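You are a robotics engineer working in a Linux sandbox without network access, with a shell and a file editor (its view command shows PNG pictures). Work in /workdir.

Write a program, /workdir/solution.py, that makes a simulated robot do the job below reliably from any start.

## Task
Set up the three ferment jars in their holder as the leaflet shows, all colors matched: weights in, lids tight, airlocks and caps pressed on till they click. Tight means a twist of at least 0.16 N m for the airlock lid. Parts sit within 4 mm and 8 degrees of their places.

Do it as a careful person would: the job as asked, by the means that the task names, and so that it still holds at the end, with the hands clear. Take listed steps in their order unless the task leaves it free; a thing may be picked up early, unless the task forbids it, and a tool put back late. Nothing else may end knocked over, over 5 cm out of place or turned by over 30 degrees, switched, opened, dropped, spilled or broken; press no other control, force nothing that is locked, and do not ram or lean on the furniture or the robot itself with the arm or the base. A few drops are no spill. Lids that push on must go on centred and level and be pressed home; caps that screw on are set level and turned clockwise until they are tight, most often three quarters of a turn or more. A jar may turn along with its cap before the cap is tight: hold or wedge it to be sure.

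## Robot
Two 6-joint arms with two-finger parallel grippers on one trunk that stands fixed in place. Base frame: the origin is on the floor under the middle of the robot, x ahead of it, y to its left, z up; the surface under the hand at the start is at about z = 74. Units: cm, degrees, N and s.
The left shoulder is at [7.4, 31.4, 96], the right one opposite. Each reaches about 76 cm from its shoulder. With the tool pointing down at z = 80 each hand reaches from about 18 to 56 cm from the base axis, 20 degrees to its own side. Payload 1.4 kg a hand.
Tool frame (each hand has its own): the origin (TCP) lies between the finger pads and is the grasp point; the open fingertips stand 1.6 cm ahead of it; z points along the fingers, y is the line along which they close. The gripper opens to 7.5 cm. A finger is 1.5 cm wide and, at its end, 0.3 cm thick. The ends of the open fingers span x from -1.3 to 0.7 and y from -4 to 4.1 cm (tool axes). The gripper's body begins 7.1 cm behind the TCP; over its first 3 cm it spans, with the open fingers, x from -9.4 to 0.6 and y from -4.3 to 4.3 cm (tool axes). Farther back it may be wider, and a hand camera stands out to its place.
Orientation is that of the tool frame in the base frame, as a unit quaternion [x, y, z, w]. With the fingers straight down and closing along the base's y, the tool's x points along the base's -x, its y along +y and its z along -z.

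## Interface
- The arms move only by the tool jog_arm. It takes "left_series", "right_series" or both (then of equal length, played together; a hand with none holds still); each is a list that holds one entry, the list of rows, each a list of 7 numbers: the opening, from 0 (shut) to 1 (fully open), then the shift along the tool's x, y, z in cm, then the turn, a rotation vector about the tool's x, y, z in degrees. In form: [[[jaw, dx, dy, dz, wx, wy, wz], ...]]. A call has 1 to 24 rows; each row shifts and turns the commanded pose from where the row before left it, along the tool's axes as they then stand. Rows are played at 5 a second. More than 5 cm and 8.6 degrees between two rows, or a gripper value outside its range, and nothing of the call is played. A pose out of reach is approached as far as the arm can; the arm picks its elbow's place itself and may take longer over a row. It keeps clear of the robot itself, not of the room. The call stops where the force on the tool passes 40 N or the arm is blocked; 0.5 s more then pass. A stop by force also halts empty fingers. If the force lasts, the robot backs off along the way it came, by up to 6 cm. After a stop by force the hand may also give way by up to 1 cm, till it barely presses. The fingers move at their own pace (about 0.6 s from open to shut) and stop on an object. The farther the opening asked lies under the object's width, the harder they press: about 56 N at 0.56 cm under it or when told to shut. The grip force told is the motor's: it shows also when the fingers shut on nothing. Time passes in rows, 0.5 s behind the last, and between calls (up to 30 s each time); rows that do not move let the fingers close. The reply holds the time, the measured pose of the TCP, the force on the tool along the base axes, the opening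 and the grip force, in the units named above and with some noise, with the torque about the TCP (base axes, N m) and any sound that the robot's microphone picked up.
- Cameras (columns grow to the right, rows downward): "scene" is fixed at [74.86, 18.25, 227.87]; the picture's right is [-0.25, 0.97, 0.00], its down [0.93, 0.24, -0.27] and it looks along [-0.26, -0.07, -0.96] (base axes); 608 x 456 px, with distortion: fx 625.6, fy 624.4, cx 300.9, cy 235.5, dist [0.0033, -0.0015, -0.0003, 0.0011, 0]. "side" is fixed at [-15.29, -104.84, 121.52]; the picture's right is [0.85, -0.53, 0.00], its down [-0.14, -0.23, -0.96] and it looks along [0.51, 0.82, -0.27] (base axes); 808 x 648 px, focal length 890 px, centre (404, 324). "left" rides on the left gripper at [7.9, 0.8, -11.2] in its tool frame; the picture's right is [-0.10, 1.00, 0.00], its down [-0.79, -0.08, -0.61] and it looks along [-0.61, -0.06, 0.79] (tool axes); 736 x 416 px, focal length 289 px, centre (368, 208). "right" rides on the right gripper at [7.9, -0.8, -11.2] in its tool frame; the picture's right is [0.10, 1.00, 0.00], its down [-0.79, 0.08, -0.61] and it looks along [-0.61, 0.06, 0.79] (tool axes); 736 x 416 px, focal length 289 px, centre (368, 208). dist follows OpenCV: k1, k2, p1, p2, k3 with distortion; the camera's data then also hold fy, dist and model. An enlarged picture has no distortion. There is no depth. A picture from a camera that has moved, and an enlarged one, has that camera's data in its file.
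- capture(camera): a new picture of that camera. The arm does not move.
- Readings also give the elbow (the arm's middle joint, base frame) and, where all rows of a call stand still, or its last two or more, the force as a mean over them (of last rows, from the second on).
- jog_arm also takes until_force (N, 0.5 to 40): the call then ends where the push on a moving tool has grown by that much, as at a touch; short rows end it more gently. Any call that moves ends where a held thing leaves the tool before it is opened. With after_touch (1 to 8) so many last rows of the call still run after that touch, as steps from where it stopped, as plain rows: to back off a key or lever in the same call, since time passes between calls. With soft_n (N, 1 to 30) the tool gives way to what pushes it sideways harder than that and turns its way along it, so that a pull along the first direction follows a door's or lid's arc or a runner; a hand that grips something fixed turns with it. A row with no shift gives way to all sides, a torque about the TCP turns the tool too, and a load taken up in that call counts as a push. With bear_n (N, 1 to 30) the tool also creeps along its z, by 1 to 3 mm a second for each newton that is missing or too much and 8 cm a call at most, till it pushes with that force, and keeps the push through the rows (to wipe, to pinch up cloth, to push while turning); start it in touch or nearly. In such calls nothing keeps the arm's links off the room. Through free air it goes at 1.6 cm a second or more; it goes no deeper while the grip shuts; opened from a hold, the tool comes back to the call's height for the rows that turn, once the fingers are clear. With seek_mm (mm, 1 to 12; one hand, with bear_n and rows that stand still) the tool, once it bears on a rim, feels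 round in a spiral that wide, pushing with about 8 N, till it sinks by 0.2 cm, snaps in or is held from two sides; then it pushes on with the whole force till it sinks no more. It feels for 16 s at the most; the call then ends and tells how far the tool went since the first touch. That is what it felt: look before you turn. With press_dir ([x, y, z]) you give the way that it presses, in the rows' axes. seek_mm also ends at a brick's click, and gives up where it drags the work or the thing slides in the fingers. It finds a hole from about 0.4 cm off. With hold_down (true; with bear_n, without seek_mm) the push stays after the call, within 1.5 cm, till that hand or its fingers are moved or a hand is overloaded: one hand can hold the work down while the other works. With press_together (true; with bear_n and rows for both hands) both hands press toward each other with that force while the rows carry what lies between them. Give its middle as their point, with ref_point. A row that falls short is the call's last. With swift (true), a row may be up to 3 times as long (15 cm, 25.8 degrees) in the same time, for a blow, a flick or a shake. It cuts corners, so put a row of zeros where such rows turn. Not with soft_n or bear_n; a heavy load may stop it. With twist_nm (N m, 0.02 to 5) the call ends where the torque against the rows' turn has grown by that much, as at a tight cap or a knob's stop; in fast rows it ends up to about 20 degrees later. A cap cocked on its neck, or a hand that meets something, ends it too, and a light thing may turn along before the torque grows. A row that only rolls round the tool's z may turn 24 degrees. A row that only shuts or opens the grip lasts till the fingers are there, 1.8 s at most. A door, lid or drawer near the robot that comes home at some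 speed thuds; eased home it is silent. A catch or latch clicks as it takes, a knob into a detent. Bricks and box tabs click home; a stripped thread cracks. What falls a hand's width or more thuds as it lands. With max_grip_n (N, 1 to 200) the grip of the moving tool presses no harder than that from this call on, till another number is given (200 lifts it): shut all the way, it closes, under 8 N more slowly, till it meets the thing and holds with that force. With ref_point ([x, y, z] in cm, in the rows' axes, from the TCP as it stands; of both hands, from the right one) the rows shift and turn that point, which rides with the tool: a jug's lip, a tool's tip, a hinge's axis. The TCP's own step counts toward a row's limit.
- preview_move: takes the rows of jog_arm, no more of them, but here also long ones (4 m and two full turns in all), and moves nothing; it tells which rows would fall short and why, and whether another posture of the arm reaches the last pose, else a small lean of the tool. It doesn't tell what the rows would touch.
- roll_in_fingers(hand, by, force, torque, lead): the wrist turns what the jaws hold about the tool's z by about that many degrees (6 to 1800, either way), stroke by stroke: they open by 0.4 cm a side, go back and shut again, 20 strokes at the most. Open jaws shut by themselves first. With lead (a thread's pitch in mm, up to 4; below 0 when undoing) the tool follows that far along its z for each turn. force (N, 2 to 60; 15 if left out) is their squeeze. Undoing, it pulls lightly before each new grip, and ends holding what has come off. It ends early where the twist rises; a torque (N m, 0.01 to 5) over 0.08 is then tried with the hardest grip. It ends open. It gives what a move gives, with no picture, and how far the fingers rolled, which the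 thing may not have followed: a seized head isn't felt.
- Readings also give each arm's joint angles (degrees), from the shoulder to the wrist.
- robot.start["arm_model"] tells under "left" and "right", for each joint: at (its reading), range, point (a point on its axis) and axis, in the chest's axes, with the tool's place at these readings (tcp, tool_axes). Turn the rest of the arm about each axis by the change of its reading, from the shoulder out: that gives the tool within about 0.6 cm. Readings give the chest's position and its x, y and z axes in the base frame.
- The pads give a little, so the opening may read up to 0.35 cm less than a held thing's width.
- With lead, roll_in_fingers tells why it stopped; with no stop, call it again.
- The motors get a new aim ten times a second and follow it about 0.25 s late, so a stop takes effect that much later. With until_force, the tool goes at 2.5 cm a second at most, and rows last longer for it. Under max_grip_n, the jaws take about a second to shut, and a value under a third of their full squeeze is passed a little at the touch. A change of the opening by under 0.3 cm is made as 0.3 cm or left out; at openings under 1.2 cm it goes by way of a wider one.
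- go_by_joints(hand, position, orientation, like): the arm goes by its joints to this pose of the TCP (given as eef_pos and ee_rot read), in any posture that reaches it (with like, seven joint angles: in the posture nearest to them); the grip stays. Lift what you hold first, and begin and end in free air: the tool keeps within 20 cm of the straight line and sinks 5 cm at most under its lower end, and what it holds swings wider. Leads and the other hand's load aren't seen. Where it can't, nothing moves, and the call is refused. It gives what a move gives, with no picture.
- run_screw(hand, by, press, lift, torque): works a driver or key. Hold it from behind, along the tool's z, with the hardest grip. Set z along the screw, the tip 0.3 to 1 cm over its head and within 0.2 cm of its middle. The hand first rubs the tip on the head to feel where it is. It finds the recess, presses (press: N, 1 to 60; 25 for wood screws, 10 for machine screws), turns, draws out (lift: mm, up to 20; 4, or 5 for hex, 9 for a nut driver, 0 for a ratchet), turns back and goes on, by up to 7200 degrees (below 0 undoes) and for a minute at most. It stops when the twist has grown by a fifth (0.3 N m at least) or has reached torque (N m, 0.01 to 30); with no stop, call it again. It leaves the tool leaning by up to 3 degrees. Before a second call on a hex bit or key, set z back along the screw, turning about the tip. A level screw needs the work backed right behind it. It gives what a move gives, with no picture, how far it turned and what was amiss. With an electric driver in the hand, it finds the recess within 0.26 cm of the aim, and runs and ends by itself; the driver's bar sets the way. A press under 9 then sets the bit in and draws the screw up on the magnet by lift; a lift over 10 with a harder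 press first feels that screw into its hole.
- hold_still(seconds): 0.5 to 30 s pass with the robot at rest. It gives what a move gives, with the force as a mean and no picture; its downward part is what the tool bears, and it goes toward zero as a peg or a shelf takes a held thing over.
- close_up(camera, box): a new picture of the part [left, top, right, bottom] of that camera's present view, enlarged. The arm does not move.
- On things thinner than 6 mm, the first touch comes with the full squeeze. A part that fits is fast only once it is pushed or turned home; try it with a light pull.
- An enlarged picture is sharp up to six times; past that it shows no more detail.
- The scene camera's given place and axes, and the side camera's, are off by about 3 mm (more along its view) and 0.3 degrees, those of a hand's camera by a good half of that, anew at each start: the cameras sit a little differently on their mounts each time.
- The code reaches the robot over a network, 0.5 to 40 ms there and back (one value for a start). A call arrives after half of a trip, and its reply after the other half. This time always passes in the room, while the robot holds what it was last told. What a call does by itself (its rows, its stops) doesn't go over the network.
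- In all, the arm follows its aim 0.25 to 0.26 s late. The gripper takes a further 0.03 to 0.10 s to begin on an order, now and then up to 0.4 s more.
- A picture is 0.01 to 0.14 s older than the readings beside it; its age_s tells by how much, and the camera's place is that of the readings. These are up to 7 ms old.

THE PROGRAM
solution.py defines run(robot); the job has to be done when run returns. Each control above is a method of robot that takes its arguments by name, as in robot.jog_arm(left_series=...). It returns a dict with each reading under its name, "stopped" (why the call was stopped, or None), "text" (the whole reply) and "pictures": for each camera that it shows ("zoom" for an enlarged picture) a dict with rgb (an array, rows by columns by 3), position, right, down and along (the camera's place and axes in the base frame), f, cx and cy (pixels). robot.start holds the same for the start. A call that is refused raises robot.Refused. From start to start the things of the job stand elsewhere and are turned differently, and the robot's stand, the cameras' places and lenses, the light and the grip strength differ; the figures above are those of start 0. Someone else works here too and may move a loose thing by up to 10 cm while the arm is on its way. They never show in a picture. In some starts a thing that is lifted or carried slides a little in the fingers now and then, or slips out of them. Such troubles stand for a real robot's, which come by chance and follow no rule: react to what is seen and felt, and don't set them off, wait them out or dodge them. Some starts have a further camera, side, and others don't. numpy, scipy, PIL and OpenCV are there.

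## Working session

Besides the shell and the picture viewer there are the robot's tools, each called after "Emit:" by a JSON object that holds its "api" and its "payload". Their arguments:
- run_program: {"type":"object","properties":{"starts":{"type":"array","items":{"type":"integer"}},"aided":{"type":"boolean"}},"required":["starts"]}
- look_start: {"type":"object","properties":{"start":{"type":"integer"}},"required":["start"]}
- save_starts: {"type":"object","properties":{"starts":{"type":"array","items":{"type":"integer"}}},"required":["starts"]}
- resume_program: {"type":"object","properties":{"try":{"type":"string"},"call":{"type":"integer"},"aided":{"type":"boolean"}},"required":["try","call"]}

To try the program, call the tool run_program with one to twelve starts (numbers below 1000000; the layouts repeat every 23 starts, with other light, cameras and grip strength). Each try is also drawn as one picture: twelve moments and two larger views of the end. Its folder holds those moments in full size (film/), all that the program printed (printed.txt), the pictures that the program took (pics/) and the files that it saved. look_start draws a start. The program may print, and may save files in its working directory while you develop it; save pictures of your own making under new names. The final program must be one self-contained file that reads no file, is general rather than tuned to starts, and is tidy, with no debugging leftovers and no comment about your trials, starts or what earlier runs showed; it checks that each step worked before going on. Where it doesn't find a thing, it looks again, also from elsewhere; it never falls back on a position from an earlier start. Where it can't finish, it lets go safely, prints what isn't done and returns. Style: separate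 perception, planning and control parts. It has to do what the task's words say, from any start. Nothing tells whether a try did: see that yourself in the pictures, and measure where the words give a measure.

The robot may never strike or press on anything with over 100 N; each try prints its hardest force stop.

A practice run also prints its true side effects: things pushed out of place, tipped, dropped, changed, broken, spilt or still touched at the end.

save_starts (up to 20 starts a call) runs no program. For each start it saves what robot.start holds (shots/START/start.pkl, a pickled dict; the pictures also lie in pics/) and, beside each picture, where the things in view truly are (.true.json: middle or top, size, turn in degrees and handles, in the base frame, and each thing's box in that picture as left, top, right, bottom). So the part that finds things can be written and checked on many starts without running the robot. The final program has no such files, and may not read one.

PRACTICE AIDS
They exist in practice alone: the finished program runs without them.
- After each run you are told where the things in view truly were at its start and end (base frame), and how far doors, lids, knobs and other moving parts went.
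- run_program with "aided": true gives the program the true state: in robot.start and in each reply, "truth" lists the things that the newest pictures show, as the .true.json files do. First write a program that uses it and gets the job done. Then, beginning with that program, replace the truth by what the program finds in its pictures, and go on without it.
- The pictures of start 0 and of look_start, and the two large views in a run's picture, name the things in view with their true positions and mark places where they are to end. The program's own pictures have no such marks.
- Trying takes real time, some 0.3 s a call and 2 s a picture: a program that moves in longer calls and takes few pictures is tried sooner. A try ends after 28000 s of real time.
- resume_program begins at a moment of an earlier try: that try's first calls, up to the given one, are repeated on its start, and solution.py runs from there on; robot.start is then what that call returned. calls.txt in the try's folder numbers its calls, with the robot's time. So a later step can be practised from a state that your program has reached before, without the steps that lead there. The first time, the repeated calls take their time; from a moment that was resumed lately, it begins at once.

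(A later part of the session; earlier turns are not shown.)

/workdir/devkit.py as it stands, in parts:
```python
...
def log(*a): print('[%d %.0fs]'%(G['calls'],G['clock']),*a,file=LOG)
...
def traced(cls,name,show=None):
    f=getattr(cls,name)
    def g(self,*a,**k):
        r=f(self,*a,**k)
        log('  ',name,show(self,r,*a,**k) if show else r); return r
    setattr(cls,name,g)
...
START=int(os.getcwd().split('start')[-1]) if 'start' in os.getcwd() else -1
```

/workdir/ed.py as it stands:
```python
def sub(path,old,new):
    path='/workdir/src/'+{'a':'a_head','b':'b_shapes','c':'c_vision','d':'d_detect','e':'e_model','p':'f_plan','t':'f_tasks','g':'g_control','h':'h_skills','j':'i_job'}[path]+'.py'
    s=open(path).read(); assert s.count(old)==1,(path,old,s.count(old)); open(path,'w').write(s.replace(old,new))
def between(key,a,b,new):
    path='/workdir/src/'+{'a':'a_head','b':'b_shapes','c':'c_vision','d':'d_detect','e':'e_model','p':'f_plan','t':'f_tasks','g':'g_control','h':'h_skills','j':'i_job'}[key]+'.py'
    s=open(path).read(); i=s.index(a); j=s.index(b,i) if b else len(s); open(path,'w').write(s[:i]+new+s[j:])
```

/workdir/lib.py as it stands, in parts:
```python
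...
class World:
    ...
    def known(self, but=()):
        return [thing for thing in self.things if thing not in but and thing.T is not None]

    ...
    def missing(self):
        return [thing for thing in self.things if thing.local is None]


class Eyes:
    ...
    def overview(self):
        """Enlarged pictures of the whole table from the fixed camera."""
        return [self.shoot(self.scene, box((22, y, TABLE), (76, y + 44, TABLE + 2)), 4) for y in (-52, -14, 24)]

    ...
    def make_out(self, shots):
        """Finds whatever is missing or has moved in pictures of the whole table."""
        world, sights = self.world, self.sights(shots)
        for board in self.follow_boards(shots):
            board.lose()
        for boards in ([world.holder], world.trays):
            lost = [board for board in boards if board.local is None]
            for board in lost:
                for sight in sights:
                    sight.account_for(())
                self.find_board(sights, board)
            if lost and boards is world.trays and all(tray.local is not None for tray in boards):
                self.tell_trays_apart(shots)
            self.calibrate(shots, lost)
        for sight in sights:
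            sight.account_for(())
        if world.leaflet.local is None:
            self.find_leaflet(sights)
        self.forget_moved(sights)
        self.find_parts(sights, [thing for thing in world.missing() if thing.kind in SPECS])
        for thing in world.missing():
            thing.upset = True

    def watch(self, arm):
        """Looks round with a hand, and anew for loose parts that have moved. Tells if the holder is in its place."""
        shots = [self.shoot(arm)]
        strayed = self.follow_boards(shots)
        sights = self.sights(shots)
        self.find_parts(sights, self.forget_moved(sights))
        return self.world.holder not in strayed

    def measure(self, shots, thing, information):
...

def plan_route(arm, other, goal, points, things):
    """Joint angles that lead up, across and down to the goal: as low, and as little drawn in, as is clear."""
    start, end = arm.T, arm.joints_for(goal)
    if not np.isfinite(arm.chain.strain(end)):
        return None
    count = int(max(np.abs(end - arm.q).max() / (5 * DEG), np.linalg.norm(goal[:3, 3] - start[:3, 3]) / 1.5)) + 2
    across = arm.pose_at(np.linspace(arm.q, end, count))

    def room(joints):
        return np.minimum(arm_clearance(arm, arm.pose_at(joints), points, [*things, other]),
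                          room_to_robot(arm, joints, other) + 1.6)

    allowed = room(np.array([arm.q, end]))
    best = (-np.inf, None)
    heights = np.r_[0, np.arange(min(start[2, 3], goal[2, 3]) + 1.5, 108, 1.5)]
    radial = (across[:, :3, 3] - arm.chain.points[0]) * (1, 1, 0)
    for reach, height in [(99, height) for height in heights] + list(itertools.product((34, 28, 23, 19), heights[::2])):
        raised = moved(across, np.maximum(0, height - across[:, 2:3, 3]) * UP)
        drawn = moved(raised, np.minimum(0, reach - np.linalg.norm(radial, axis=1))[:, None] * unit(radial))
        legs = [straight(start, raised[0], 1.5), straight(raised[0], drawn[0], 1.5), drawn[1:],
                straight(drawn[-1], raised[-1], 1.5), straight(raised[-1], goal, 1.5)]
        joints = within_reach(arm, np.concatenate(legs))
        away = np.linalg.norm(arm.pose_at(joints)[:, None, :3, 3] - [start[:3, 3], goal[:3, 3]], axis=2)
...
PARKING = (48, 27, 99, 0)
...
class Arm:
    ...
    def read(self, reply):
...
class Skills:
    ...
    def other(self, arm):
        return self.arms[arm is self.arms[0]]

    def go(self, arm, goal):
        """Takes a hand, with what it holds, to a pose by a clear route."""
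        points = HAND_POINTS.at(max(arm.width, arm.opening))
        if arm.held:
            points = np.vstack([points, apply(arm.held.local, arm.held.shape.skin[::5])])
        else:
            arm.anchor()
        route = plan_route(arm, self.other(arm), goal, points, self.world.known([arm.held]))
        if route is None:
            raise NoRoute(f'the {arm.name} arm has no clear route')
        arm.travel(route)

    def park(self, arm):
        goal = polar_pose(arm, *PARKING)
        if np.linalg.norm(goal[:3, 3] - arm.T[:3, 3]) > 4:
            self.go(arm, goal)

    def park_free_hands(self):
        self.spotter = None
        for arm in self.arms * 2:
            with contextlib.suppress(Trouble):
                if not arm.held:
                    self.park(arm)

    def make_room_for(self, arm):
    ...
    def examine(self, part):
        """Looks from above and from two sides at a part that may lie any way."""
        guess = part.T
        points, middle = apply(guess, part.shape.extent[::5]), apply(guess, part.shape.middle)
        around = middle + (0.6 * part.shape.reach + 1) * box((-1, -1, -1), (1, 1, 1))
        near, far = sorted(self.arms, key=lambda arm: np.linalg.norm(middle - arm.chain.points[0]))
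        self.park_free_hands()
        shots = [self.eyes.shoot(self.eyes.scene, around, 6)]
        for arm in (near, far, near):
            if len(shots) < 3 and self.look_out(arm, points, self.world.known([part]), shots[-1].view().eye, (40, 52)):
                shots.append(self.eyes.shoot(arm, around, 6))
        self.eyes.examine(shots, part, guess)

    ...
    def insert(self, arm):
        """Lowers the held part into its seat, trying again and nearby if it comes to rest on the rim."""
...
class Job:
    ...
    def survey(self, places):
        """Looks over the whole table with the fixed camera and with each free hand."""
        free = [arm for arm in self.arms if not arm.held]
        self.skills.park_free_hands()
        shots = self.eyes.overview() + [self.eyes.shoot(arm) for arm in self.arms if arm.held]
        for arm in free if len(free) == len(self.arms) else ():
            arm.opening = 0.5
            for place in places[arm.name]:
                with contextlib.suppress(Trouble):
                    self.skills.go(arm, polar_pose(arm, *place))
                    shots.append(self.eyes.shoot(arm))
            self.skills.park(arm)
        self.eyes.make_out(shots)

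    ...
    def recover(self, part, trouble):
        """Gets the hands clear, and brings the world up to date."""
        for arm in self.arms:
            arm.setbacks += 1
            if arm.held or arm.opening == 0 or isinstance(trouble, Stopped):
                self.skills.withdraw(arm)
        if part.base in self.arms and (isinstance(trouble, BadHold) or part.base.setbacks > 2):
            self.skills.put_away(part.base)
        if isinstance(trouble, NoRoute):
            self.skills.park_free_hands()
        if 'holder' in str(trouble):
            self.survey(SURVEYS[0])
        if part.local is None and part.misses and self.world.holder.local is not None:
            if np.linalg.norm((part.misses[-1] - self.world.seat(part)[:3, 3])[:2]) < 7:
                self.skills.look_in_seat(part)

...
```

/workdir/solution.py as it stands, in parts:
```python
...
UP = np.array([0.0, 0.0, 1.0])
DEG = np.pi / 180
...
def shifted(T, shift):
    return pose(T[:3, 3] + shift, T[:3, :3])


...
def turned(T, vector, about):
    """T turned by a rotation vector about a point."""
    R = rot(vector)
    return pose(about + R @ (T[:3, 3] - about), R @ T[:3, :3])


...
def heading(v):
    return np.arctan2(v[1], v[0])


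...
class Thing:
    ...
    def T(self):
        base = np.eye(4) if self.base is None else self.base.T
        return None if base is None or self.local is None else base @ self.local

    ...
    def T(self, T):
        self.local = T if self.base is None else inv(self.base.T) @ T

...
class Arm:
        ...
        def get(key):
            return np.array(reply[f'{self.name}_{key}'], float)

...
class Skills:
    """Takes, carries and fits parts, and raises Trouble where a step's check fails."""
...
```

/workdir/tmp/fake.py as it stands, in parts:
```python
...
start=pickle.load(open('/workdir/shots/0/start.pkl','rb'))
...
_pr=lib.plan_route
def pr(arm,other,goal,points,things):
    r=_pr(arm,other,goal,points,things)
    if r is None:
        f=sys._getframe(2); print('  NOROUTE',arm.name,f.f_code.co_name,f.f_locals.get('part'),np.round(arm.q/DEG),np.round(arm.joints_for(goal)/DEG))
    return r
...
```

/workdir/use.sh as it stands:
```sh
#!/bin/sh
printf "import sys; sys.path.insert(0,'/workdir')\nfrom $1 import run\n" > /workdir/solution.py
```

View /workdir/tmp/a.png

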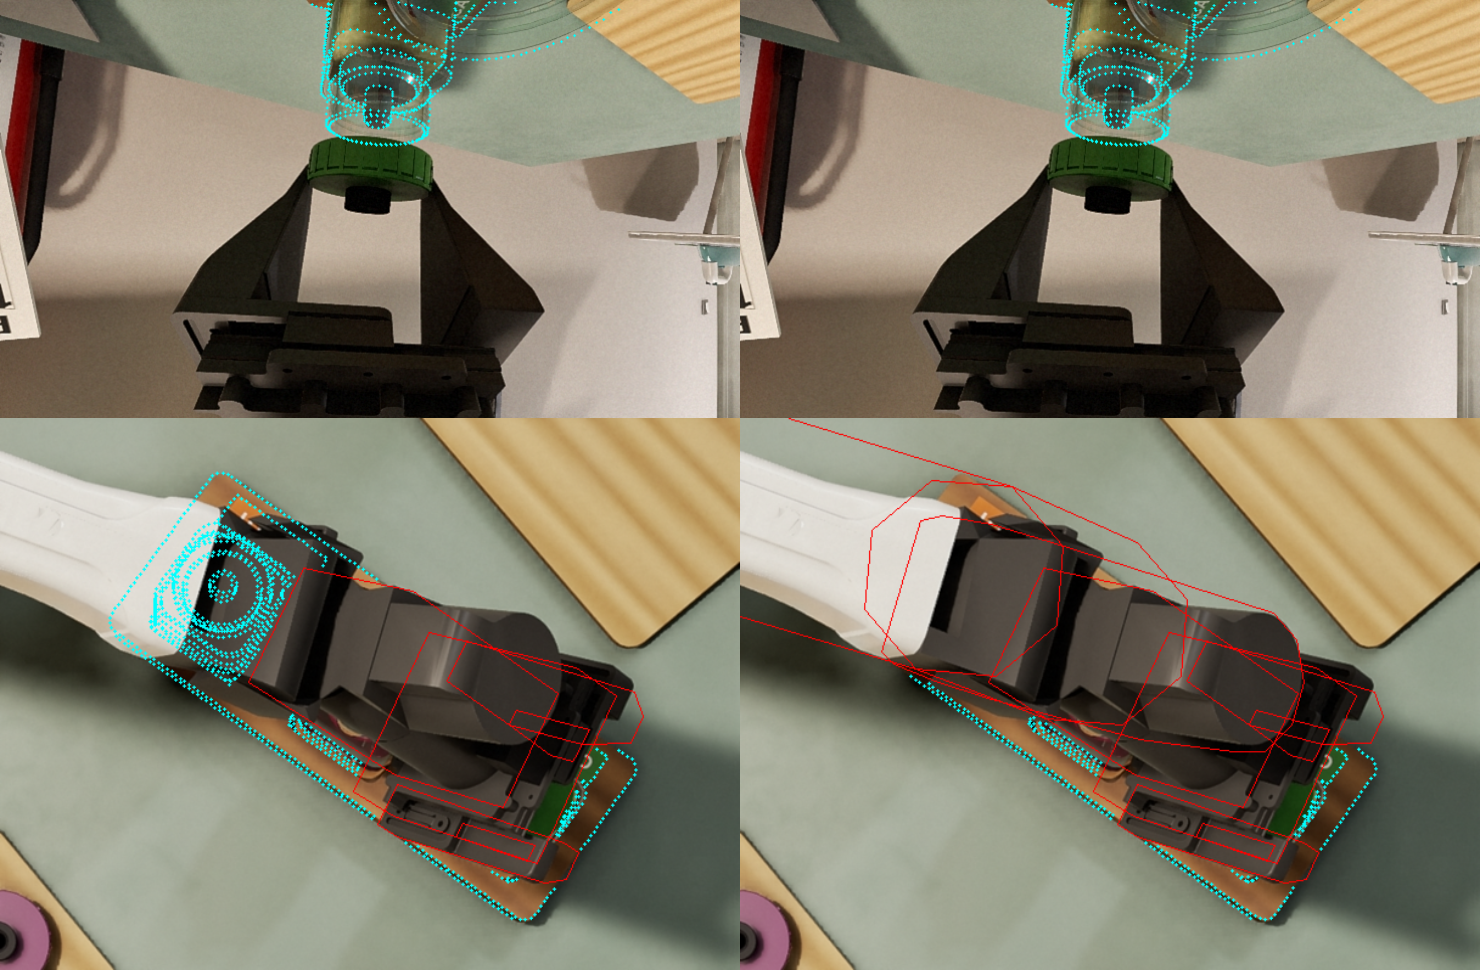

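```bash
cd /workdir && python - <<'E'
import sys; sys.path.insert(0,'/workdir')
from ed import sub, between
sub('p','''def plan_route(arm, other, goal, points, things):
    """Joint angles that lead up, across and down to the goal: as low, and as little drawn in, as is clear."""''',
'''def plan_route(arm, other, goal, points, things, lowest):
    """Joint angles that lead up, across at lowest or above, and down: as low, and as little drawn in, as is clear."""''')
sub('p',"""    heights = np.r_[0, np.arange(min(start[2, 3], goal[2, 3]) + 1.5, 108, 1.5)]""",
"""    heights = np.r_[lowest, np.arange(max(lowest, min(start[2, 3], goal[2, 3])) + 1.5, 108, 1.5)]""")
sub('h','''        """Takes a hand, with what it holds, to a pose by a clear route."""''',
'''        """Takes a hand, with what it holds, to a pose by a clear route; a high one if the holder may be anywhere."""''')
sub('h',"""        route = plan_route(arm, self.other(arm), goal, points, self.world.known([arm.held]))""",
"""        lowest = PARKING[2] if self.world.holder.upset else 0
        route = plan_route(arm, self.other(arm), goal, points, self.world.known([arm.held]), lowest)""")
sub('h','''    def park_free_hands(self):
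        self.spotter = None
        for arm in self.arms * 2:
            with contextlib.suppress(Trouble):
                if not arm.held:
                    self.park(arm)
''','''    def park_hands(self, loaded_too=False):
        self.spotter = None
        for arm in self.arms * 2:
            with contextlib.suppress(Trouble):
                if loaded_too or not arm.held:
                    self.park(arm)
''')
sub('h',"self.park_free_hands()","self.park_hands()")
between('j',"        free = [arm for arm in self.arms if not arm.held]","            arm.opening = 0.5","""        self.skills.park_hands(loaded_too=True)
        shots = self.eyes.overview()
        for arm in (arm for arm in self.arms if not arm.held):
""")
s=open('src/i_job.py').read().replace('park_free_hands','park_hands'); open('src/i_job.py','w').write(s)
sub('j',"if 'holder' in str(trouble):","if self.world.holder.upset:")
sub('e',"""        return self.world.holder not in strayed
""","""        self.world.holder.upset = self.world.holder in strayed
        return not self.world.holder.upset
""")
sub('e',"""        for thing in world.missing():
            thing.upset = True
""","""        world.holder.upset = False
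        for thing in world.missing():
            thing.upset = True
""")
E
grep -n "park_free_hands\|plan_route" src/*.py *.py tmp/*.py | grep -v "^lib\|^solution\|tmp/solution"; sed -i 's/def pr(arm,other,goal,points,things):/def pr(arm,other,goal,points,things,lowest):/; s/r=_pr(arm,other,goal,points,things)/r=_pr(arm,other,goal,points,things,lowest)/' tmp/fake.py; sh build.sh; cp lib.py solution.py; python tmp/unused.py; sed -n 20,50p src/i_job.py; cat src/f_tasks.py
```

```text
src/f_plan.py:188:def plan_route(arm, other, goal, points, things, lowest):
src/h_skills.py:50:        route = plan_route(arm, self.other(arm), goal, points, self.world.known([arm.held]), lowest)
exp_body.py:15:        route=plan_route(arm,T,HAND_POINTS.at(5),[])
exp_k.py:12:t=time.time(); p=plan_route(a,pose([45,-20,80],hand_rotation(0,.3)),HAND_POINTS.at(7),[Thing('jar',None,pose([38,-30,74]))]); print(time.time()-t,a.pose_at(p)[:,:3,3][::3])
tmp/ab3.py:13:    route=plan_route(a,polar_pose(a,*PARKING),HAND_POINTS.at(7.5),job.world.known()+[o])
tmp/e5.py:181:        self.skills.park_free_hands()
tmp/fake.py:44:_pr=lib.plan_route
tmp/fake.py:55:lib.plan_route=pr
tmp/slip.py:19:    route=plan_route(arm,other,goal,points,w.known([part]))
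arg pose_at _
arg sensitivity _
attrs set()
long []
        self.arms = [Arm(robot, name, calibration) for name in ('left', 'right')]
        self.eyes = Eyes(robot, self.world, calibration, self.arms)
        self.skills = Skills(self.arms, self.world, self.eyes)

    def survey(self, places):
        """Looks over the whole table with the fixed camera and with each free hand."""
        self.skills.park_hands(loaded_too=True)
        shots = self.eyes.overview()
        for arm in (arm for arm in self.arms if not arm.held):
            arm.opening = 0.5
            for place in places[arm.name]:
                with contextlib.suppress(Trouble):
                    self.skills.go(arm, polar_pose(arm, *place))
                    shots.append(self.eyes.shoot(arm))
            self.skills.park(arm)
        self.eyes.make_out(shots)

    def find(self, things):
        """Makes sure that the places of these things are known."""
        for places in (*SURVEYS, SURVEYS[0]):
            if any(thing.local is None for thing in things):
                with contextlib.suppress(Trouble):
                    self.survey(places)
        missing = [str(thing) for thing in things if thing.local is None]
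        if missing:
            raise Trouble(f'not found: {", ".join(missing)}')

    def clear_away(self, part):
        """Moves a part to a free spot, if it is known how it lies and a hand can take it. Tells that it is done."""
        if part.base is None and not part.upset:
            move = plan_pick(self.arms, part, self.world.known([part]))


# ======================================================================================
# Planning: which hand takes a part, how, and whether it sets it down on the way
# ======================================================================================

PINCH = np.array([0.1, 0.0, 1.0])       # the point between the pads that comes onto a part's axis
REGRASP_COST, AWKWARD_COST = 1.5, 8.0


def way_out(poses):
    """The direction in which the hand leaves a grasp: up, and back along its fingers."""
    y, z = poses[..., :3, 1], poses[..., :3, 2]
    return unit(UP - y * y[..., 2:] - z)


def standoff(arm, T):
    """The pose from which the hand looks at what it grasps at T: as far back as it gets with ease."""
    backs = np.array([4.5, 3.5, 2.5, 1.5, 0.8])
    poses = np.array([shifted(T, back * way_out(T)) for back in backs])
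    return poses[np.argmin(arm.strain(poses) - backs)]


def spins(kind):
    """The turns about its axis that leave a part as it was."""
    return np.array([pose(rotation=rot(UP * a * DEG)) for a in range(0, 360, 90 if kind == 'jar' else 10)])


class Grip:
    """One way to hold a part: offsets are the hand's poses in the part's frame, all round its axis."""

    def __init__(self, kind, height, width, tilt, turn=0, cost=0.0, final=True, deeper=0.0):
        R = hand_rotation(turn * DEG, tilt * DEG)
        self.offsets = spins(kind) @ pose(height * UP - R @ (PINCH - deeper * UP), R)
        self.height, self.width, self.tilt, self.final = height, width, tilt, final
        self.cost = cost + 0.4 * (min(abs(tilt - 10), 70) / 45) ** 2


GRIPS = {
    'jar': [Grip('jar', 9.8, 5.15, tilt, turn) for tilt in range(0, 50, 7) for turn in range(0, 90, 15)],
    'weight': [Grip('weight', 2.45, 1.3, tilt) for tilt in range(0, 56, 5)],
    'lid': [Grip('lid', 1.05, 5.76, tilt) for tilt in range(0, 56, 5)],
    'cap': [Grip('cap', 1.0, 3.9, tilt) for tilt in range(0, 61, 5)],
    'airlock': [Grip('airlock', height, width, tilt, 0, cost, height > 2)
                for height, width, cost in ((5.6, 3.2, 0), (4.4, 3.2, 0.1), (3.1, 3.2, 0.3), (0.6, 1.0, 0.8))
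                for tilt in np.r_[0:82:7.5, 90:150:15, -135:-44:15]],
}
TURNING_GRIPS = [Grip('lid', 0.85, 5.76, tilt, deeper=0.3) for tilt in range(0, 66, 5)]
WAISTS = {'jar': ((5.2, 5.8), (7.2, 5.8)), 'weight': ((0.6, 4.2),), 'lid': ((0.8, 5.76),), 'cap': ((0.55, 3.9),)}


def untried(part, grips):
    return [grip for grip in grips if grip not in part.tried] or grips


def reach_cost(arm, poses, rise):
    """How awkward it is for the arm to be at each pose and to rise from there."""
    cost = np.full(len(poses), np.inf)
    hanging = poses[:, 2, 2] < -0.1
    cost[hanging] = np.maximum(arm.strain(poses[hanging]), arm.strain(moved(poses[hanging], rise * UP)))
    return cost


def room_at(arm, poses, opening, things):
    """The hand's clearance on its way into each pose. Its fingers may come nearer to what bears the part."""
    way = np.concatenate([moved(poses, back * way_out(poses)) for back in (0, 1.5, 4)])
    bearing = [thing for thing in things if thing.kind in BOARD_SIZES
               or np.linalg.norm(thing.T[:2, 3] - apply(poses[0], PINCH)[:2]) < 1]
    room = [clearance(way, HAND_POINTS.fingers_at(opening), bearing) + 0.5,
            clearance(way, HAND_POINTS.body, bearing) - 0.6,
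            clearance(way, HAND_POINTS.at(opening), [thing for thing in things if thing not in bearing], False),
            clearance(arm.chain.wrists(way), WRIST_POINTS, things) - 0.6]
    return np.reshape(room, (12, -1)).min(0)


def crowding_cost(arm, poses, opening, things):
    """What each pose costs for the little room that the hand has there, and for things in its camera's view."""
    room, view = room_at(arm, poses, opening, things), clearance(poses, SIGHT_LINE, things, False)
    return np.where(room > -0.4, 3 * np.maximum(0, 0.8 - room) ** 2, np.inf) + 2 * np.clip(0.3 - view, 0, 1.2)


def best_pose(arm, poses, opening, things, rise):
    """The cost of the easiest of these hand poses, and that pose."""
    cost = reach_cost(arm, poses, rise)
    order = np.argsort(cost)[:(cost < 5).sum()]
    best = (np.inf, None)
    for some in np.split(order, [3, 9]):
        if len(some) and cost[some[0]] < best[0] - 0.05:
            total = cost[some] + crowding_cost(arm, poses[some], opening, things)
            best = min(best, (total.min(), poses[some[total.argmin()]]), key=first)
    return best


def best_grasp(arm, grip, T, things):
    return best_pose(arm, T @ grip.offsets, grip.width + 1.2, things, 2.5)


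def best_release(arm, kind, offsets, width, seat, things):
    """The same for letting go at a seat, with the height from which a weight drops the last bit."""
    best = (np.inf, None, 0)
    for drop in (0.1, 0.45, 0.8, 1.2) if kind == 'weight' else (0,):
        if drop < best[0]:
            cost, T = best_pose(arm, shifted(seat, drop * UP) @ offsets, width + 0.8, things,
                                SPECS[kind].travel + 1.5 - drop)
            best = min(best, (cost + drop, T, drop), key=first)
    return best


def widest_opening(arm, T, width, things):
    openings = np.minimum(width + np.array([2.4, 2.0, 1.6, 1.2, 0.9]), 7.45)
    return max(openings, key=lambda opening: min(room_at(arm, T[None], opening, things)[0], (opening - width) / 2))


class Costs:
    """What each arm and grip costs with a part at T: bounds from reach alone, the rest only when asked for."""

    def __init__(self, arms, grips, T, exact):
        poses = T @ np.concatenate([grip.offsets for grip in grips])
        self.bounds = {(arm, grip): grip.cost / 2 + cost.min() for arm in arms
                       for grip, cost in zip(grips, np.split(reach_cost(arm, poses, 2.5), len(grips)))}
        self.of = functools.cache(lambda key: key[1].cost / 2 + exact(*key))


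def cheapest(keys, count, *costs):
    """The keys with the lowest sum of these costs, each with that sum."""
    found = []
    for bound, key in sorted(((sum(c.bounds.get(key, np.inf) for c in costs), key) for key in keys), key=first):
        if bound >= (found[-1][0] - 0.05 if len(found) == count else np.inf):
            break
        found = sorted(found + [(sum(c.of(key) for c in costs), key)], key=first)[:count]
    return [(cost, key) for cost, key in found if np.isfinite(cost)]


def free_places(things):
    """Places on the bare table where a part may lie between two grasps, each with the cost of its being crowded."""
    grid = table_grid((24, -35), (49, 50), TABLE, 5.0).reshape(-1, 3)
    ring = np.vstack([outline(0.3, radius, count=16) for radius in (1, 3.2, 5.5)])
    room = clearance(np.array([pose(place) for place in grid]), ring, things, False)
    return grid[room > 0.5], 0.2 * (2 - room[room > 0.5])


def free_spots(part, things):
    """The poses in which a part may lie at those places, with the same costs."""
    places, crowding = free_places(things)
    ways = rests(part.kind, SPECS[part.kind].tilts[0], 30)
    return np.array([shifted(T, place) for place in places for T in ways]), np.repeat(crowding, len(ways))


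class Move(NamedTuple):
    """An arm takes a part with a grip, to its seat or else to a spot on the table."""
    cost: float
    arm: object = None
    grip: Grip = None
    spot: np.ndarray = None


def leg_costs(arms, costs, spots):
    """The likeliest arms and grips for one leg, and what each costs when that leg ends at each spot."""
    keys, totals = [], [np.full(len(spots), np.inf)]
    for arm, steep in itertools.product(arms, range(-1, 2)):
        own = [key for key in costs.bounds if key[0] is arm and np.clip(key[1].tilt // 60, -1, 1) == steep]
        for cost, (arm, grip) in cheapest(own, 3, costs):
            poses = spots[:, None] @ grip.offsets
            room = (poses[:12, :, 2, :3] @ HAND_POINTS.at(grip.width + 1.2).T).min(-1) + poses[:12, :, 2, 3] - TABLE
            room = np.resize(room, poses.shape[:2])
            there = np.where(room > 0.1, 3 * np.maximum(0, 0.3 - room) ** 2, np.inf)
            there[room > 0.1] += reach_cost(arm, poses[room > 0.1], 0)
            keys.append((arm, grip))
            totals.insert(-1, cost + grip.cost / 2 + there.min(1))
    return keys, np.array(totals)


def plan_move(arms, part, seat, things, rough=False):
    """The next move for a part: straight to its seat, or by way of the table for a better grasp."""
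    grips = untried(part, GRIPS[part.kind])
    picks = Costs(arms, grips, part.T, lambda arm, grip: best_grasp(arm, grip, part.T, things)[0])
    places = Costs(arms, [grip for grip in grips if grip.final], seat,
                   lambda arm, grip: best_release(arm, part.kind, grip.offsets, grip.width, seat, things)[0])
    best = min([Move(cost, *key) for cost, key in cheapest(picks.bounds, 1, picks, places)], default=Move(np.inf))
    if best.cost < REGRASP_COST:
        return best
    detour = REGRASP_COST + sum(min(cheapest(c.bounds, 1, c), default=[np.inf])[0] for c in (picks, places))
    if rough or best.cost <= detour:
        return best._replace(cost=min(best.cost, detour))
    spots, crowding = free_spots(part, things)
    extra = REGRASP_COST + crowding + 0.01 * np.linalg.norm(spots[:, :2, 3] - (part.T[:2, 3] + seat[:2, 3]) / 2, axis=1)
    (takers, there), (bringers, onward) = leg_costs(arms, picks, spots), leg_costs(arms, places, spots)
    totals = there.min(0) + onward.min(0) + extra
    for i in np.argsort(totals)[:60]:
        if totals[i] >= best.cost - 0.05:
            break
        legs = (takers[there[:, i].argmin()], bringers[onward[:, i].argmin()])
        cost = picks.of(legs[0]) + places.of(legs[1]) + extra[i]
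        cost += sum(grip.cost / 2 + best_grasp(arm, grip, spots[i], things)[0] for arm, grip in legs)
        best = min(best, Move(cost, *legs[0], spots[i]), key=first)
    return best


def plan_next(arms, world, parts):
    """Of these parts, the one to fit next: that which the others would hinder the most if they went first."""
    def urgency(part):
        now = plan_move(arms, part, world.seat(part), world.known([part]), True).cost
        others = [Thing(other.kind, T=world.seat(other)) for other in parts if other is not part]
        later = plan_move(arms, part, world.seat(part), world.known(parts) + others, True).cost
        distance = min(np.linalg.norm((world.seat(part)[:3, 3] - arm.chain.points[0])[:2]) for arm in arms)
        return min(later, 20) - min(now, 25) + 0.02 * distance

    return parts[0] if len(parts) == 1 else max(parts, key=urgency)


def releases(kind, local, width):
    """The hand's poses over the origin for letting go of a part that it holds that way, tilted by more and more.

    Each comes with a cost: for how far from the usual the part will come to lie, and for how far it falls.
    """
    spec, shape, swings = SPECS[kind], SHAPES[kind], np.arange(-36, 80, 2)
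    hands = np.array([pose(rotation=hand_rotation(0, swing * DEG)) for swing in swings])
    parts = hands @ local
    lowest = np.min([(parts[:, 2, :3] @ shape.extent.T).min(1) + parts[:, 2, 3],
                     (hands[:, 2, :3] @ HAND_POINTS.fingers_at(width + 1.2).T).min(1) - 0.7,
                     (hands[:, 2, :3] @ HAND_POINTS.body.T).min(1) - 1.3], axis=0)
    costs = (swings / 65) ** 4
    for i, (T, tilt) in enumerate(zip(parts, tilt_of(parts))):
        usual, *others = spec.tilts
        end = (usual if abs(tilt - usual) <= spec.tipping
               else min([other for other in others if other > tilt - 3] or others[-1:]))
        fall = apply(T, shape.middle)[2] - lowest[i] - apply(rests(kind, end, 360)[0], shape.middle)[2]
        costs[i] += (abs(end - usual) / 25 + abs(tilt - end) / 60 + abs(tilt - usual) / 100
                     + max(fall, 0) * (0.4 + spec.weight))
    return moved(hands, -lowest[:, None] * UP), costs


@functools.cache
def righting_grips(kind):
    """Grips from all sides on an overturned part, each costed by the best way to let go of it again.

    Where the hand cannot get square to a jar's flats, it leans and takes the round neck.
    """
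    grips = [Grip(kind, *waist, tilt, final=False) for waist in WAISTS[kind] for tilt in np.arange(-180, 180, 7.5)]
    necks = [Grip(kind, 9.8, 5.15, tilt, turn, final=False)
             for tilt in (45, -45, -60, -75) for turn in range(10, 90, 10) if kind == 'jar']
    for grip in grips + necks:
        grip.cost = 2 * releases(kind, inv(grip.offsets[0]), grip.width)[1].min() + 10 * (grip in necks)
    return grips + necks


def plan_pick(arms, part, things):
    """The cheapest way to take a part as it lies, wherever it is to go."""
    grips = untried(part, righting_grips(part.kind) if part.overturned else GRIPS[part.kind])
    picks = Costs(arms, grips, part.T, lambda arm, grip: best_grasp(arm, grip, part.T, things)[0])
    return min([Move(cost, *key) for cost, key in cheapest(picks.bounds, 1, picks)], default=Move(np.inf))


def gets_hemmed_in(arms, world, part):
    """Whether a part will be much harder to take once those before it have been fitted."""
    earlier = [other for kind in world.KINDS[:world.KINDS.index(part.kind)] for other in world.parts[kind]]
    fitted = [Thing(other.kind, T=world.final_pose(other)) for other in earlier]
    if part.local is None or all(np.linalg.norm(other.T[:2, 3] - part.T[:2, 3]) > 18 for other in fitted):
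        return False
    now, later = world.known([part]), world.known([part, *earlier]) + fitted
    return plan_pick(arms, part, later).cost > plan_pick(arms, part, now).cost + 1.2


def find_blocker(arms, world, part):
    """A loose neighbour that makes a part much harder to take, and is easier to take itself; or None."""
    def cost(thing, without=()):
        return plan_pick(arms, thing, world.known([thing, *without])).cost

    now = cost(part)
    near = sorted((other for other in world.loose() if other is not part),
                  key=lambda other: np.linalg.norm(other.T[:3, 3] - part.T[:3, 3]))
    near = [other for other in near[:8] if cost(other) < now]
    return next((other for i, other in enumerate(near) if cost(part, near[:i + 1]) < now - 3), None)


def next_grasp_cost(arm, kind, spot, things):
    """What it costs to take an overturned part again that is let go at this pose."""
    tilt = min(SPECS[kind].tilts, key=lambda tilt: abs(tilt - tilt_of(spot)))
    rest = min(rests(kind, tilt, 10), key=lambda T: angle_between(T[:3, 2], spot[:3, 2]))
    place = np.r_[apply(spot, SHAPES[kind].middle)[:2], TABLE]
    return min(plan_pick([arm], Thing(kind, T=shifted(rest, place)), things).cost, 15)


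def plan_set_down(arm, things):
    """The pose in which the arm best leaves what it holds on the table, handy for the next grasp; or None."""
    part, spec = arm.held, SPECS[arm.held.kind]
    hands, costs = releases(part.kind, part.local, arm.grip.width)
    places, crowding = free_places(things)
    outward = (places - arm.chain.points[0]) * (1, 1, 0)
    handy = (crowding + 0.02 * np.linalg.norm(places - part.T[:3, 3], axis=1)
             + ((np.linalg.norm(outward, axis=1) - 33) / 15) ** 2)
    poses, totals, yaws = [], [], range(0, 360, 30)
    for i, yaw in itertools.product(np.argsort(costs)[:16], yaws):
        poses.append(moved(np.tile(turned(hands[i], UP * yaw * DEG, np.zeros(3)), (len(places), 1, 1)), places))
        axis = (poses[-1][0] @ part.local)[:3, 2]
        totals.append(costs[i] + handy + 0.5 * (unit(outward) @ axis) ** 2 + reach_cost(arm, poses[-1], 2.5))
    poses, totals = np.concatenate(poses), np.concatenate(totals)
    best, again = (np.inf, None), {}
    for i in np.argsort(totals)[:1000]:
        if totals[i] < best[0] - 0.05 and len(again) < 40:
            cost = totals[i] + crowding_cost(arm, poses[i:i + 1], arm.grip.width + 1.2, things)[0]
            spot, key = poses[i] @ part.local, i % (len(yaws) * len(places))
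            if cost < best[0] and abs(tilt_of(spot) - spec.tilts[0]) > spec.tipping:
                if key not in again:
                    again[key] = next_grasp_cost(arm, part.kind, spot, things)
                cost += again[key]
            best = min(best, (cost, spot), key=first)
    return best[1]


class Hold(NamedTuple):
    """An arm takes hold of a seated part with its hand at T, and can turn it by arc from there."""
    cost: float
    arm: object = None
    grip: Grip = None
    T: np.ndarray = None
    arc: float = 0.0


def plan_press(arms, part, things):
    """The hold from which a seated part can be pressed the hardest."""
    holds = [Hold(np.inf)]
    for arm, grip in itertools.product(arms, untried(part, GRIPS[part.kind])):
        cost, T = best_grasp(arm, grip, part.T, things) if grip.final else (np.inf, None)
        if np.isfinite(cost):
            holds.append(Hold(cost + grip.cost + 200 / min(arm.hardest_push(T), 45), arm, grip, T))
    return min(holds, key=first)


def plan_turn(arms, lid, things):
    """The hold from which a seated lid can be turned the farthest with ease, up to half a turn."""
    holds, points = [Hold(np.inf)], HAND_POINTS.at(7.3)
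    for arm, grip in itertools.product(arms, untried(lid, TURNING_GRIPS)):
        poses = (lid.T @ grip.offsets)[::-1]
        q = arm.joints_for(poses)
        strain = np.maximum(arm.chain.strain(q), arm.strain(moved(poses, 1.5 * UP)))
        free = strain < 2.0
        if free.any():
            free[free] = np.minimum(clearance(poses[free], points, things),
                                    clearance(arm.chain.wrists(poses[free]), WRIST_POINTS, things) - 0.8) > 0.15
        onward = free & np.roll(free, -1) & (np.abs(np.roll(q, -1, axis=0) - q).max(1) < 0.6)
        for start in np.flatnonzero(onward):
            for steps in range(1, np.argmin(np.r_[np.roll(onward, -start)[:18], False]) + 1):
                cost = 30 / steps + strain[start] + np.roll(strain, -start)[:steps + 1].max() / 2 + grip.cost
                holds.append(Hold(cost, arm, grip, poses[start], steps * 10 * DEG))
    return min(holds, key=first)


def plan_lookouts(spotter, arm, points, things, eye, elevations):
    """Poses, the best first, for a free hand to see these points past the other arm from another side than eye."""
    target = points.mean(0)
    own = unit(eye - target)
    poses, costs = [], []
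    choices = itertools.product(range(0, 360, 12), elevations, (27, 32, 39, 47), (12, 30, 48))
    for azimuth, elevation, distance, slant in choices:
        ray = np.cos(elevation * DEG) * level(azimuth * DEG) + np.sin(elevation * DEG) * UP
        R = hand_rotation((azimuth + 180) * DEG, (90 - elevation - slant) * DEG)
        poses.append(pose(target + distance * ray - R @ spotter.mount[:3, 3], R))
        costs.append(3 * (ray @ own) ** 2 + 0.03 * distance + 0.015 * elevation)
    costs = np.array(costs) + spotter.strain(np.array(poses))
    blockers, best = [(thing.shape, thing.T) for thing in [*things, arm]], []
    for i in np.argsort(costs):
        if costs[i] >= min(best[-1][0] if len(best) == 4 else 5, 5):
            break
        T = poses[i]
        apart = room_to_robot(spotter, spotter.joints_for(T), arm)
        if apart > 0.5 and arm_clearance(spotter, T[None], HAND_POINTS.at(spotter.OPEN), things)[0] >= 1.6:
            view = View(spotter.lens, T @ spotter.mount, blockers + [(gripper_shape(spotter.OPEN), T)])
            hidden = 1 - view.shows(points, 10, 0.4).mean()
            best = sorted(best + [(costs[i] + 4 * hidden + 0.1 * max(0, 5 - apart), T)], key=first)[:4]
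    return [T for _, T in best]
```

```bash
cd /workdir && cat > exp_moved.py <<'E'
from exp_full import *
import exp_full
PLAN={216:{('jar',1):(5,-5,15),('lid',0):(-6,4,-10),('cap',1):(3,7,8)},
      217:{('weight',1):(7,2,-20),('airlock',0):(-2,-8,5),('cap',2):(1.5,1.5,4)},
      218:{('jar',0):(-4,8,25),('lid',2):(2,-3,0),('airlock',2):(8,0,0)}}.get(START,{})
_ins=Skills.insert
def ins(self,arm):
    part=arm.held; key=(part.kind,sum(p.fitted for p in self.world.parts[part.kind]))
    if key in PLAN:
        x,y,a=PLAN.pop(key); h=self.world.holder; log('PERTURB',key,h.T[:3,3],heading(h.T[:3,0])/DEG)
        h.T=shifted(turned(h.T,UP*a*DEG,h.T[:3,3]),(x,y,0))
    _ins(self,arm)
Skills.insert=ins
traced(Job,'survey',lambda s,r,p:'holder %s'%(None if s.world.holder.T is None else (s.world.holder.T[:3,3],heading(s.world.holder.T[:3,0])/DEG),))
E
./use.sh exp_moved; cat solution.py; python -c "import exp_moved"
```

```text
import sys; sys.path.insert(0,'/workdir')
from exp_moved import run
```

Emit:
{"api": "run_program", "payload": {"starts": [215,216,217,218], "aided": true}}

```text
start 215: the program ran to its end; ended at 1458 s after 1012 calls; force stops 0; side effects: none; picture: runs/038_start215/film.png
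truly, at the start (base frame, cm): jar holder middle [51.5, 3.8, 74.9], turned -166.0 degrees; cabbage ferment jar middle [54.5, 29.5, 80.2], turned -90.0 degrees; pickling weight middle [38.0, 37.4, 76.0], turned -62.0 degrees; beet ferment jar middle [61.5, 20.4, 79.8], turned -10.0 degrees; pickling weight middle [53.1, 19.8, 76.2], turned -178.0 degrees; carrot ferment jar middle [61.0, 38.6, 79.9], turned -82.0 degrees; pickling weight middle [45.3, 27.7, 76.2], turned -169.0 degrees; airlock lid middle [50.8, -40.7, 76.1], turned -99.0 degrees; airlock middle [63.1, -20.0, 75.6], turned 22.0 degrees; airlock cap middle [39.7, -31.7, 75.5], turned -172.0 degrees; airlock lid middle [48.7, -21.2, 76.1], turned 90.0 degrees; airlock middle [56.8, -33.5, 76.4], turned 101.0 degrees; airlock cap middle [41.8, -40.2, 75.5], turned 75.0 degrees; airlock lid middle [48.7, -30.2, 76.1], turned 90.0 degrees; airlock middle [61.9, -44.8, 75.6], turned -40.0 degrees; airlock cap middle [41.5, -24.5, 75.5], turned -97.0 degrees
truly, at the end (base frame, cm): jar holder middle [51.1, 3.8, 74.9], turned -164.0 degrees; cabbage ferment jar middle [60.7, 5.2, 79.8], turned -75.0 degrees; pickling weight middle [42.2, -0.1, 83.4], turned -17.0 degrees; beet ferment jar middle [51.5, 2.6, 79.8], turned 15.0 degrees; pickling weight middle [60.8, 5.3, 83.4], turned 156.0 degrees; carrot ferment jar middle [42.2, -0.1, 79.8], turned -165.0 degrees; pickling weight middle [51.4, 2.6, 83.4], turned 164.0 degrees; airlock lid middle [60.7, 5.2, 85.2], turned 95.0 degrees; airlock middle [60.7, 5.2, 88.8], turned 96.0 degrees; airlock cap middle [60.7, 5.2, 92.1], turned 153.0 degrees; airlock lid middle [51.5, 2.6, 85.2], turned -60.0 degrees; airlock middle [51.5, 2.6, 88.8], turned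 139.0 degrees; airlock cap middle [51.5, 2.6, 92.1], turned -139.0 degrees; airlock lid middle [42.2, -0.1, 85.2], turned 174.0 degrees; airlock middle [42.2, -0.1, 88.8], turned -110.0 degrees; airlock cap middle [42.2, -0.1, 92.1], turned 10.0 degrees
green airlock: the green airlock is not yet home
All three jars are set up.

start 216: the program ran to its end; ended at 2028 s after 1310 calls; force stops 0; side effects: none; picture: runs/038_start216/film.png
truly, at the start (base frame, cm): jar holder middle [54.8, 18.0, 74.9], turned 14.0 degrees; cabbage ferment jar middle [59.5, 44.5, 80.2], turned -90.0 degrees; pickling weight middle [43.4, 49.9, 76.1], turned -14.0 degrees; beet ferment jar middle [66.8, 34.3, 79.8], turned 5.0 degrees; pickling weight middle [45.2, 42.3, 76.2], turned -6.0 degrees; carrot ferment jar middle [62.8, 55.6, 80.2], turned -27.0 degrees; pickling weight middle [44.7, 32.3, 76.2], turned -103.0 degrees; airlock lid middle [53.6, -27.2, 76.1], turned 88.0 degrees; airlock middle [62.3, -2.3, 75.6], turned -176.0 degrees; airlock cap middle [44.7, -17.6, 75.5], turned 145.0 degrees; airlock lid middle [53.4, -5.8, 76.1], turned 91.0 degrees; airlock middle [61.3, -14.3, 76.4], turned 70.0 degrees; airlock cap middle [45.6, -27.0, 75.5], turned 88.0 degrees; airlock lid middle [53.9, -18.2, 76.1], turned 88.0 degrees; airlock middle [61.6, -27.5, 78.7], turned 88.0 degrees; airlock cap middle [44.2, -7.7, 75.5], turned -54.0 degrees
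truly, at the end (base frame, cm): jar holder middle [54.9, 18.0, 74.9], turned 14.0 degrees; cabbage ferment jar middle [45.3, 16.9, 79.8], turned -78.0 degrees; pickling weight middle [54.7, 19.2, 83.4], turned -161.0 degrees; beet ferment jar middle [54.7, 19.1, 79.8], turned 13.0 degrees; pickling weight middle [64.0, 21.6, 83.4], turned 9.0 degrees; carrot ferment jar middle [64.0, 21.4, 79.8], turned -78.0 degrees; pickling weight middle [45.2, 17.0, 83.4], turned -93.0 degrees; airlock lid middle [45.3, 16.9, 85.2], turned -12.0 degrees; airlock middle [45.3, 16.9, 88.8], turned 84.0 degrees; airlock cap middle [45.3, 16.9, 92.1], turned 157.0 degrees; airlock lid middle [54.7, 19.1, 85.2], turned -77.0 degrees; airlock middle [54.7, 19.1, 88.8], turned 131.0 degrees; airlock cap middle [54.7, 19.1, 92.1], turned 133.0 degrees; airlock lid middle [64.0, 21.4, 85.2], turned -135.0 degrees; airlock middle [64.0, 21.4, 88.8], turned 97.0 degrees; airlock cap middle [64.0, 21.4, 92.1], turned -42.0 degrees
purple jar: the holder has moved
orange lid: the holder has moved
orange lid: the holder has moved
orange lid: the holder has moved
orange lid: the holder has moved
orange lid: the orange lid cannot be fitted as it is held
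orange lid: the orange lid cannot be fitted as it is held
purple airlock: the fingers stay 1.0 cm from their place on the purple airlock
purple airlock: the fingers stay 1.1 cm from their place on the purple airlock
purple cap: the holder has moved
purple cap: the purple cap does not go in
All three jars are set up.

start 217: the program ran to its end; ended at 2650 s after 1683 calls; force stops 0; side effects: none; picture: runs/038_start217/film.png
truly, at the start (base frame, cm): jar holder middle [41.7, 0.0, 74.9], turned 94.0 degrees; cabbage ferment jar middle [51.9, 31.4, 80.2], turned -10.0 degrees; pickling weight middle [40.5, 38.4, 76.2], turned 126.0 degrees; beet ferment jar middle [57.8, 19.2, 80.2], turned 168.0 degrees; pickling weight middle [38.8, 28.4, 76.2], turned 37.0 degrees; carrot ferment jar middle [60.5, 39.7, 80.0], turned -154.0 degrees; pickling weight middle [45.8, 19.1, 76.2], turned -9.0 degrees; airlock lid middle [45.2, -39.2, 76.1], turned 89.0 degrees; airlock middle [66.5, -25.1, 75.6], turned 174.0 degrees; airlock cap middle [39.3, -25.0, 75.5], turned -52.0 degrees; airlock lid middle [47.0, -23.7, 76.1], turned 78.0 degrees; airlock middle [65.5, -32.3, 75.6], turned 179.0 degrees; airlock cap middle [38.6, -40.2, 75.5], turned 0.0 degrees; airlock lid middle [51.7, -31.7, 76.1], turned 90.0 degrees; airlock middle [50.5, -40.4, 76.4], turned 178.0 degrees; airlock cap middle [58.8, -18.8, 75.3], turned 78.0 degrees
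truly, at the end (base frame, cm): jar holder middle [42.6, -4.0, 74.9], turned 94.0 degrees; cabbage ferment jar middle [42.2, -18.0, 78.9], turned 94.0 degrees; pickling weight middle [42.2, -21.8, 77.9], turned 1.0 degrees; beet ferment jar middle [41.7, -7.2, 80.1], turned -176.0 degrees; pickling weight middle [41.9, -9.8, 82.6], turned -139.0 degrees; carrot ferment jar middle [38.8, 1.4, 78.7], turned 113.0 degrees; pickling weight middle [35.4, 0.0, 78.6], turned 115.0 degrees; airlock lid middle [42.2, -23.3, 77.8], turned 0.0 degrees; airlock middle [28.2, -8.4, 75.6], turned -150.0 degrees; airlock cap middle [39.0, -25.3, 75.5], turned -51.0 degrees; airlock lid middle [42.0, -10.9, 83.9], turned -5.0 degrees; airlock middle [42.3, -27.0, 77.0], turned -11.0 degrees; airlock cap middle [38.8, -40.6, 75.5], turned 0.0 degrees; airlock lid middle [33.8, -0.7, 78.7], turned 113.0 degrees; airlock middle [42.1, -13.4, 86.5], turned 58.0 degrees; airlock cap middle [58.8, -18.8, 75.3], turned 79.0 degrees
weight: the holder has moved
green airlock: the left arm was held up
green airlock: the fingers stay 1.2 cm from their place on the green airlock
green airlock: the green airlock does not go in
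green airlock: the left arm was held up
green airlock: the green airlock does not go in
green airlock: the holder has moved
green airlock: the holder has moved
green airlock: the holder has moved
green airlock: the green airlock does not show in its place
green airlock: the holder has moved
green airlock: the holder has moved
Giving up the green airlock could not be fitted
Not done: green airlock, green cap, purple cap, orange cap.

start 218: the program ran to its end; ended at 1773 s after 1181 calls; force stops 0; side effects: none; picture: runs/038_start218/film.png
truly, at the start (base frame, cm): jar holder middle [46.4, 13.5, 74.9], turned 11.0 degrees; cabbage ferment jar middle [59.7, 44.3, 80.2], turned -92.0 degrees; pickling weight middle [43.7, 53.3, 76.1], turned 104.0 degrees; beet ferment jar middle [50.2, 34.0, 80.2], turned -1.0 degrees; pickling weight middle [48.7, 44.7, 76.2], turned 88.0 degrees; carrot ferment jar middle [57.6, 54.5, 80.2], turned 133.0 degrees; pickling weight middle [42.8, 32.4, 76.0], turned -21.0 degrees; airlock lid middle [54.0, -25.5, 76.1], turned 90.0 degrees; airlock middle [71.5, -11.9, 75.6], turned 162.0 degrees; airlock cap middle [43.9, -13.1, 75.5], turned -167.0 degrees; airlock lid middle [54.0, -7.5, 76.1], turned 90.0 degrees; airlock middle [62.0, -20.4, 76.4], turned 82.0 degrees; airlock cap middle [46.0, -25.5, 75.5], turned 90.0 degrees; airlock lid middle [54.0, -16.5, 76.1], turned 90.0 degrees; airlock middle [62.0, -25.5, 78.7], turned 90.0 degrees; airlock cap middle [43.8, -6.6, 75.5], turned -36.0 degrees
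truly, at the end (base frame, cm): jar holder middle [45.8, 13.8, 74.9], turned 12.0 degrees; cabbage ferment jar middle [36.2, 13.0, 79.8], turned -170.0 degrees; pickling weight middle [54.8, 16.9, 83.4], turned -4.0 degrees; beet ferment jar middle [45.6, 14.9, 79.8], turned -78.0 degrees; pickling weight middle [36.2, 12.9, 83.4], turned 98.0 degrees; carrot ferment jar middle [55.0, 17.0, 79.8], turned 100.0 degrees; pickling weight middle [45.6, 14.9, 83.4], turned -118.0 degrees; airlock lid middle [36.2, 13.0, 85.2], turned -80.0 degrees; airlock middle [55.9, -1.7, 75.6], turned -91.0 degrees; airlock cap middle [43.8, -13.0, 75.5], turned -168.0 degrees; airlock lid middle [45.6, 14.9, 85.2], turned -79.0 degrees; airlock middle [45.6, 14.9, 88.9], turned -170.0 degrees; airlock cap middle [45.8, -25.5, 75.5], turned 90.0 degrees; airlock lid middle [55.0, 17.0, 85.2], turned -80.0 degrees; airlock middle [55.0, 17.0, 88.8], turned 132.0 degrees; airlock cap middle [43.7, -6.5, 75.5], turned -36.0 degrees
orange jar: the holder has moved
green airlock: the green airlock does not go in
green airlock: stopped in row 10 (right hand): the held thing left the tool; the commanded pose is now the measured one
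green airlock: the green airlock is not yet home
green airlock: the green airlock is not where it was
green airlock: the green airlock is not where it was
green airlock: the green airlock is not where it was
green airlock: the green airlock is not where it was
green airlock: the green airlock is not where it was
green airlock: the green airlock is not where it was
green airlock: the green airlock is not where it was
green airlock: the green airlock is not where it was
green airlock: the green airlock is not where it was
Giving up the green airlock could not be fitted
Not done: green airlock, green cap, purple cap, orange cap.
```

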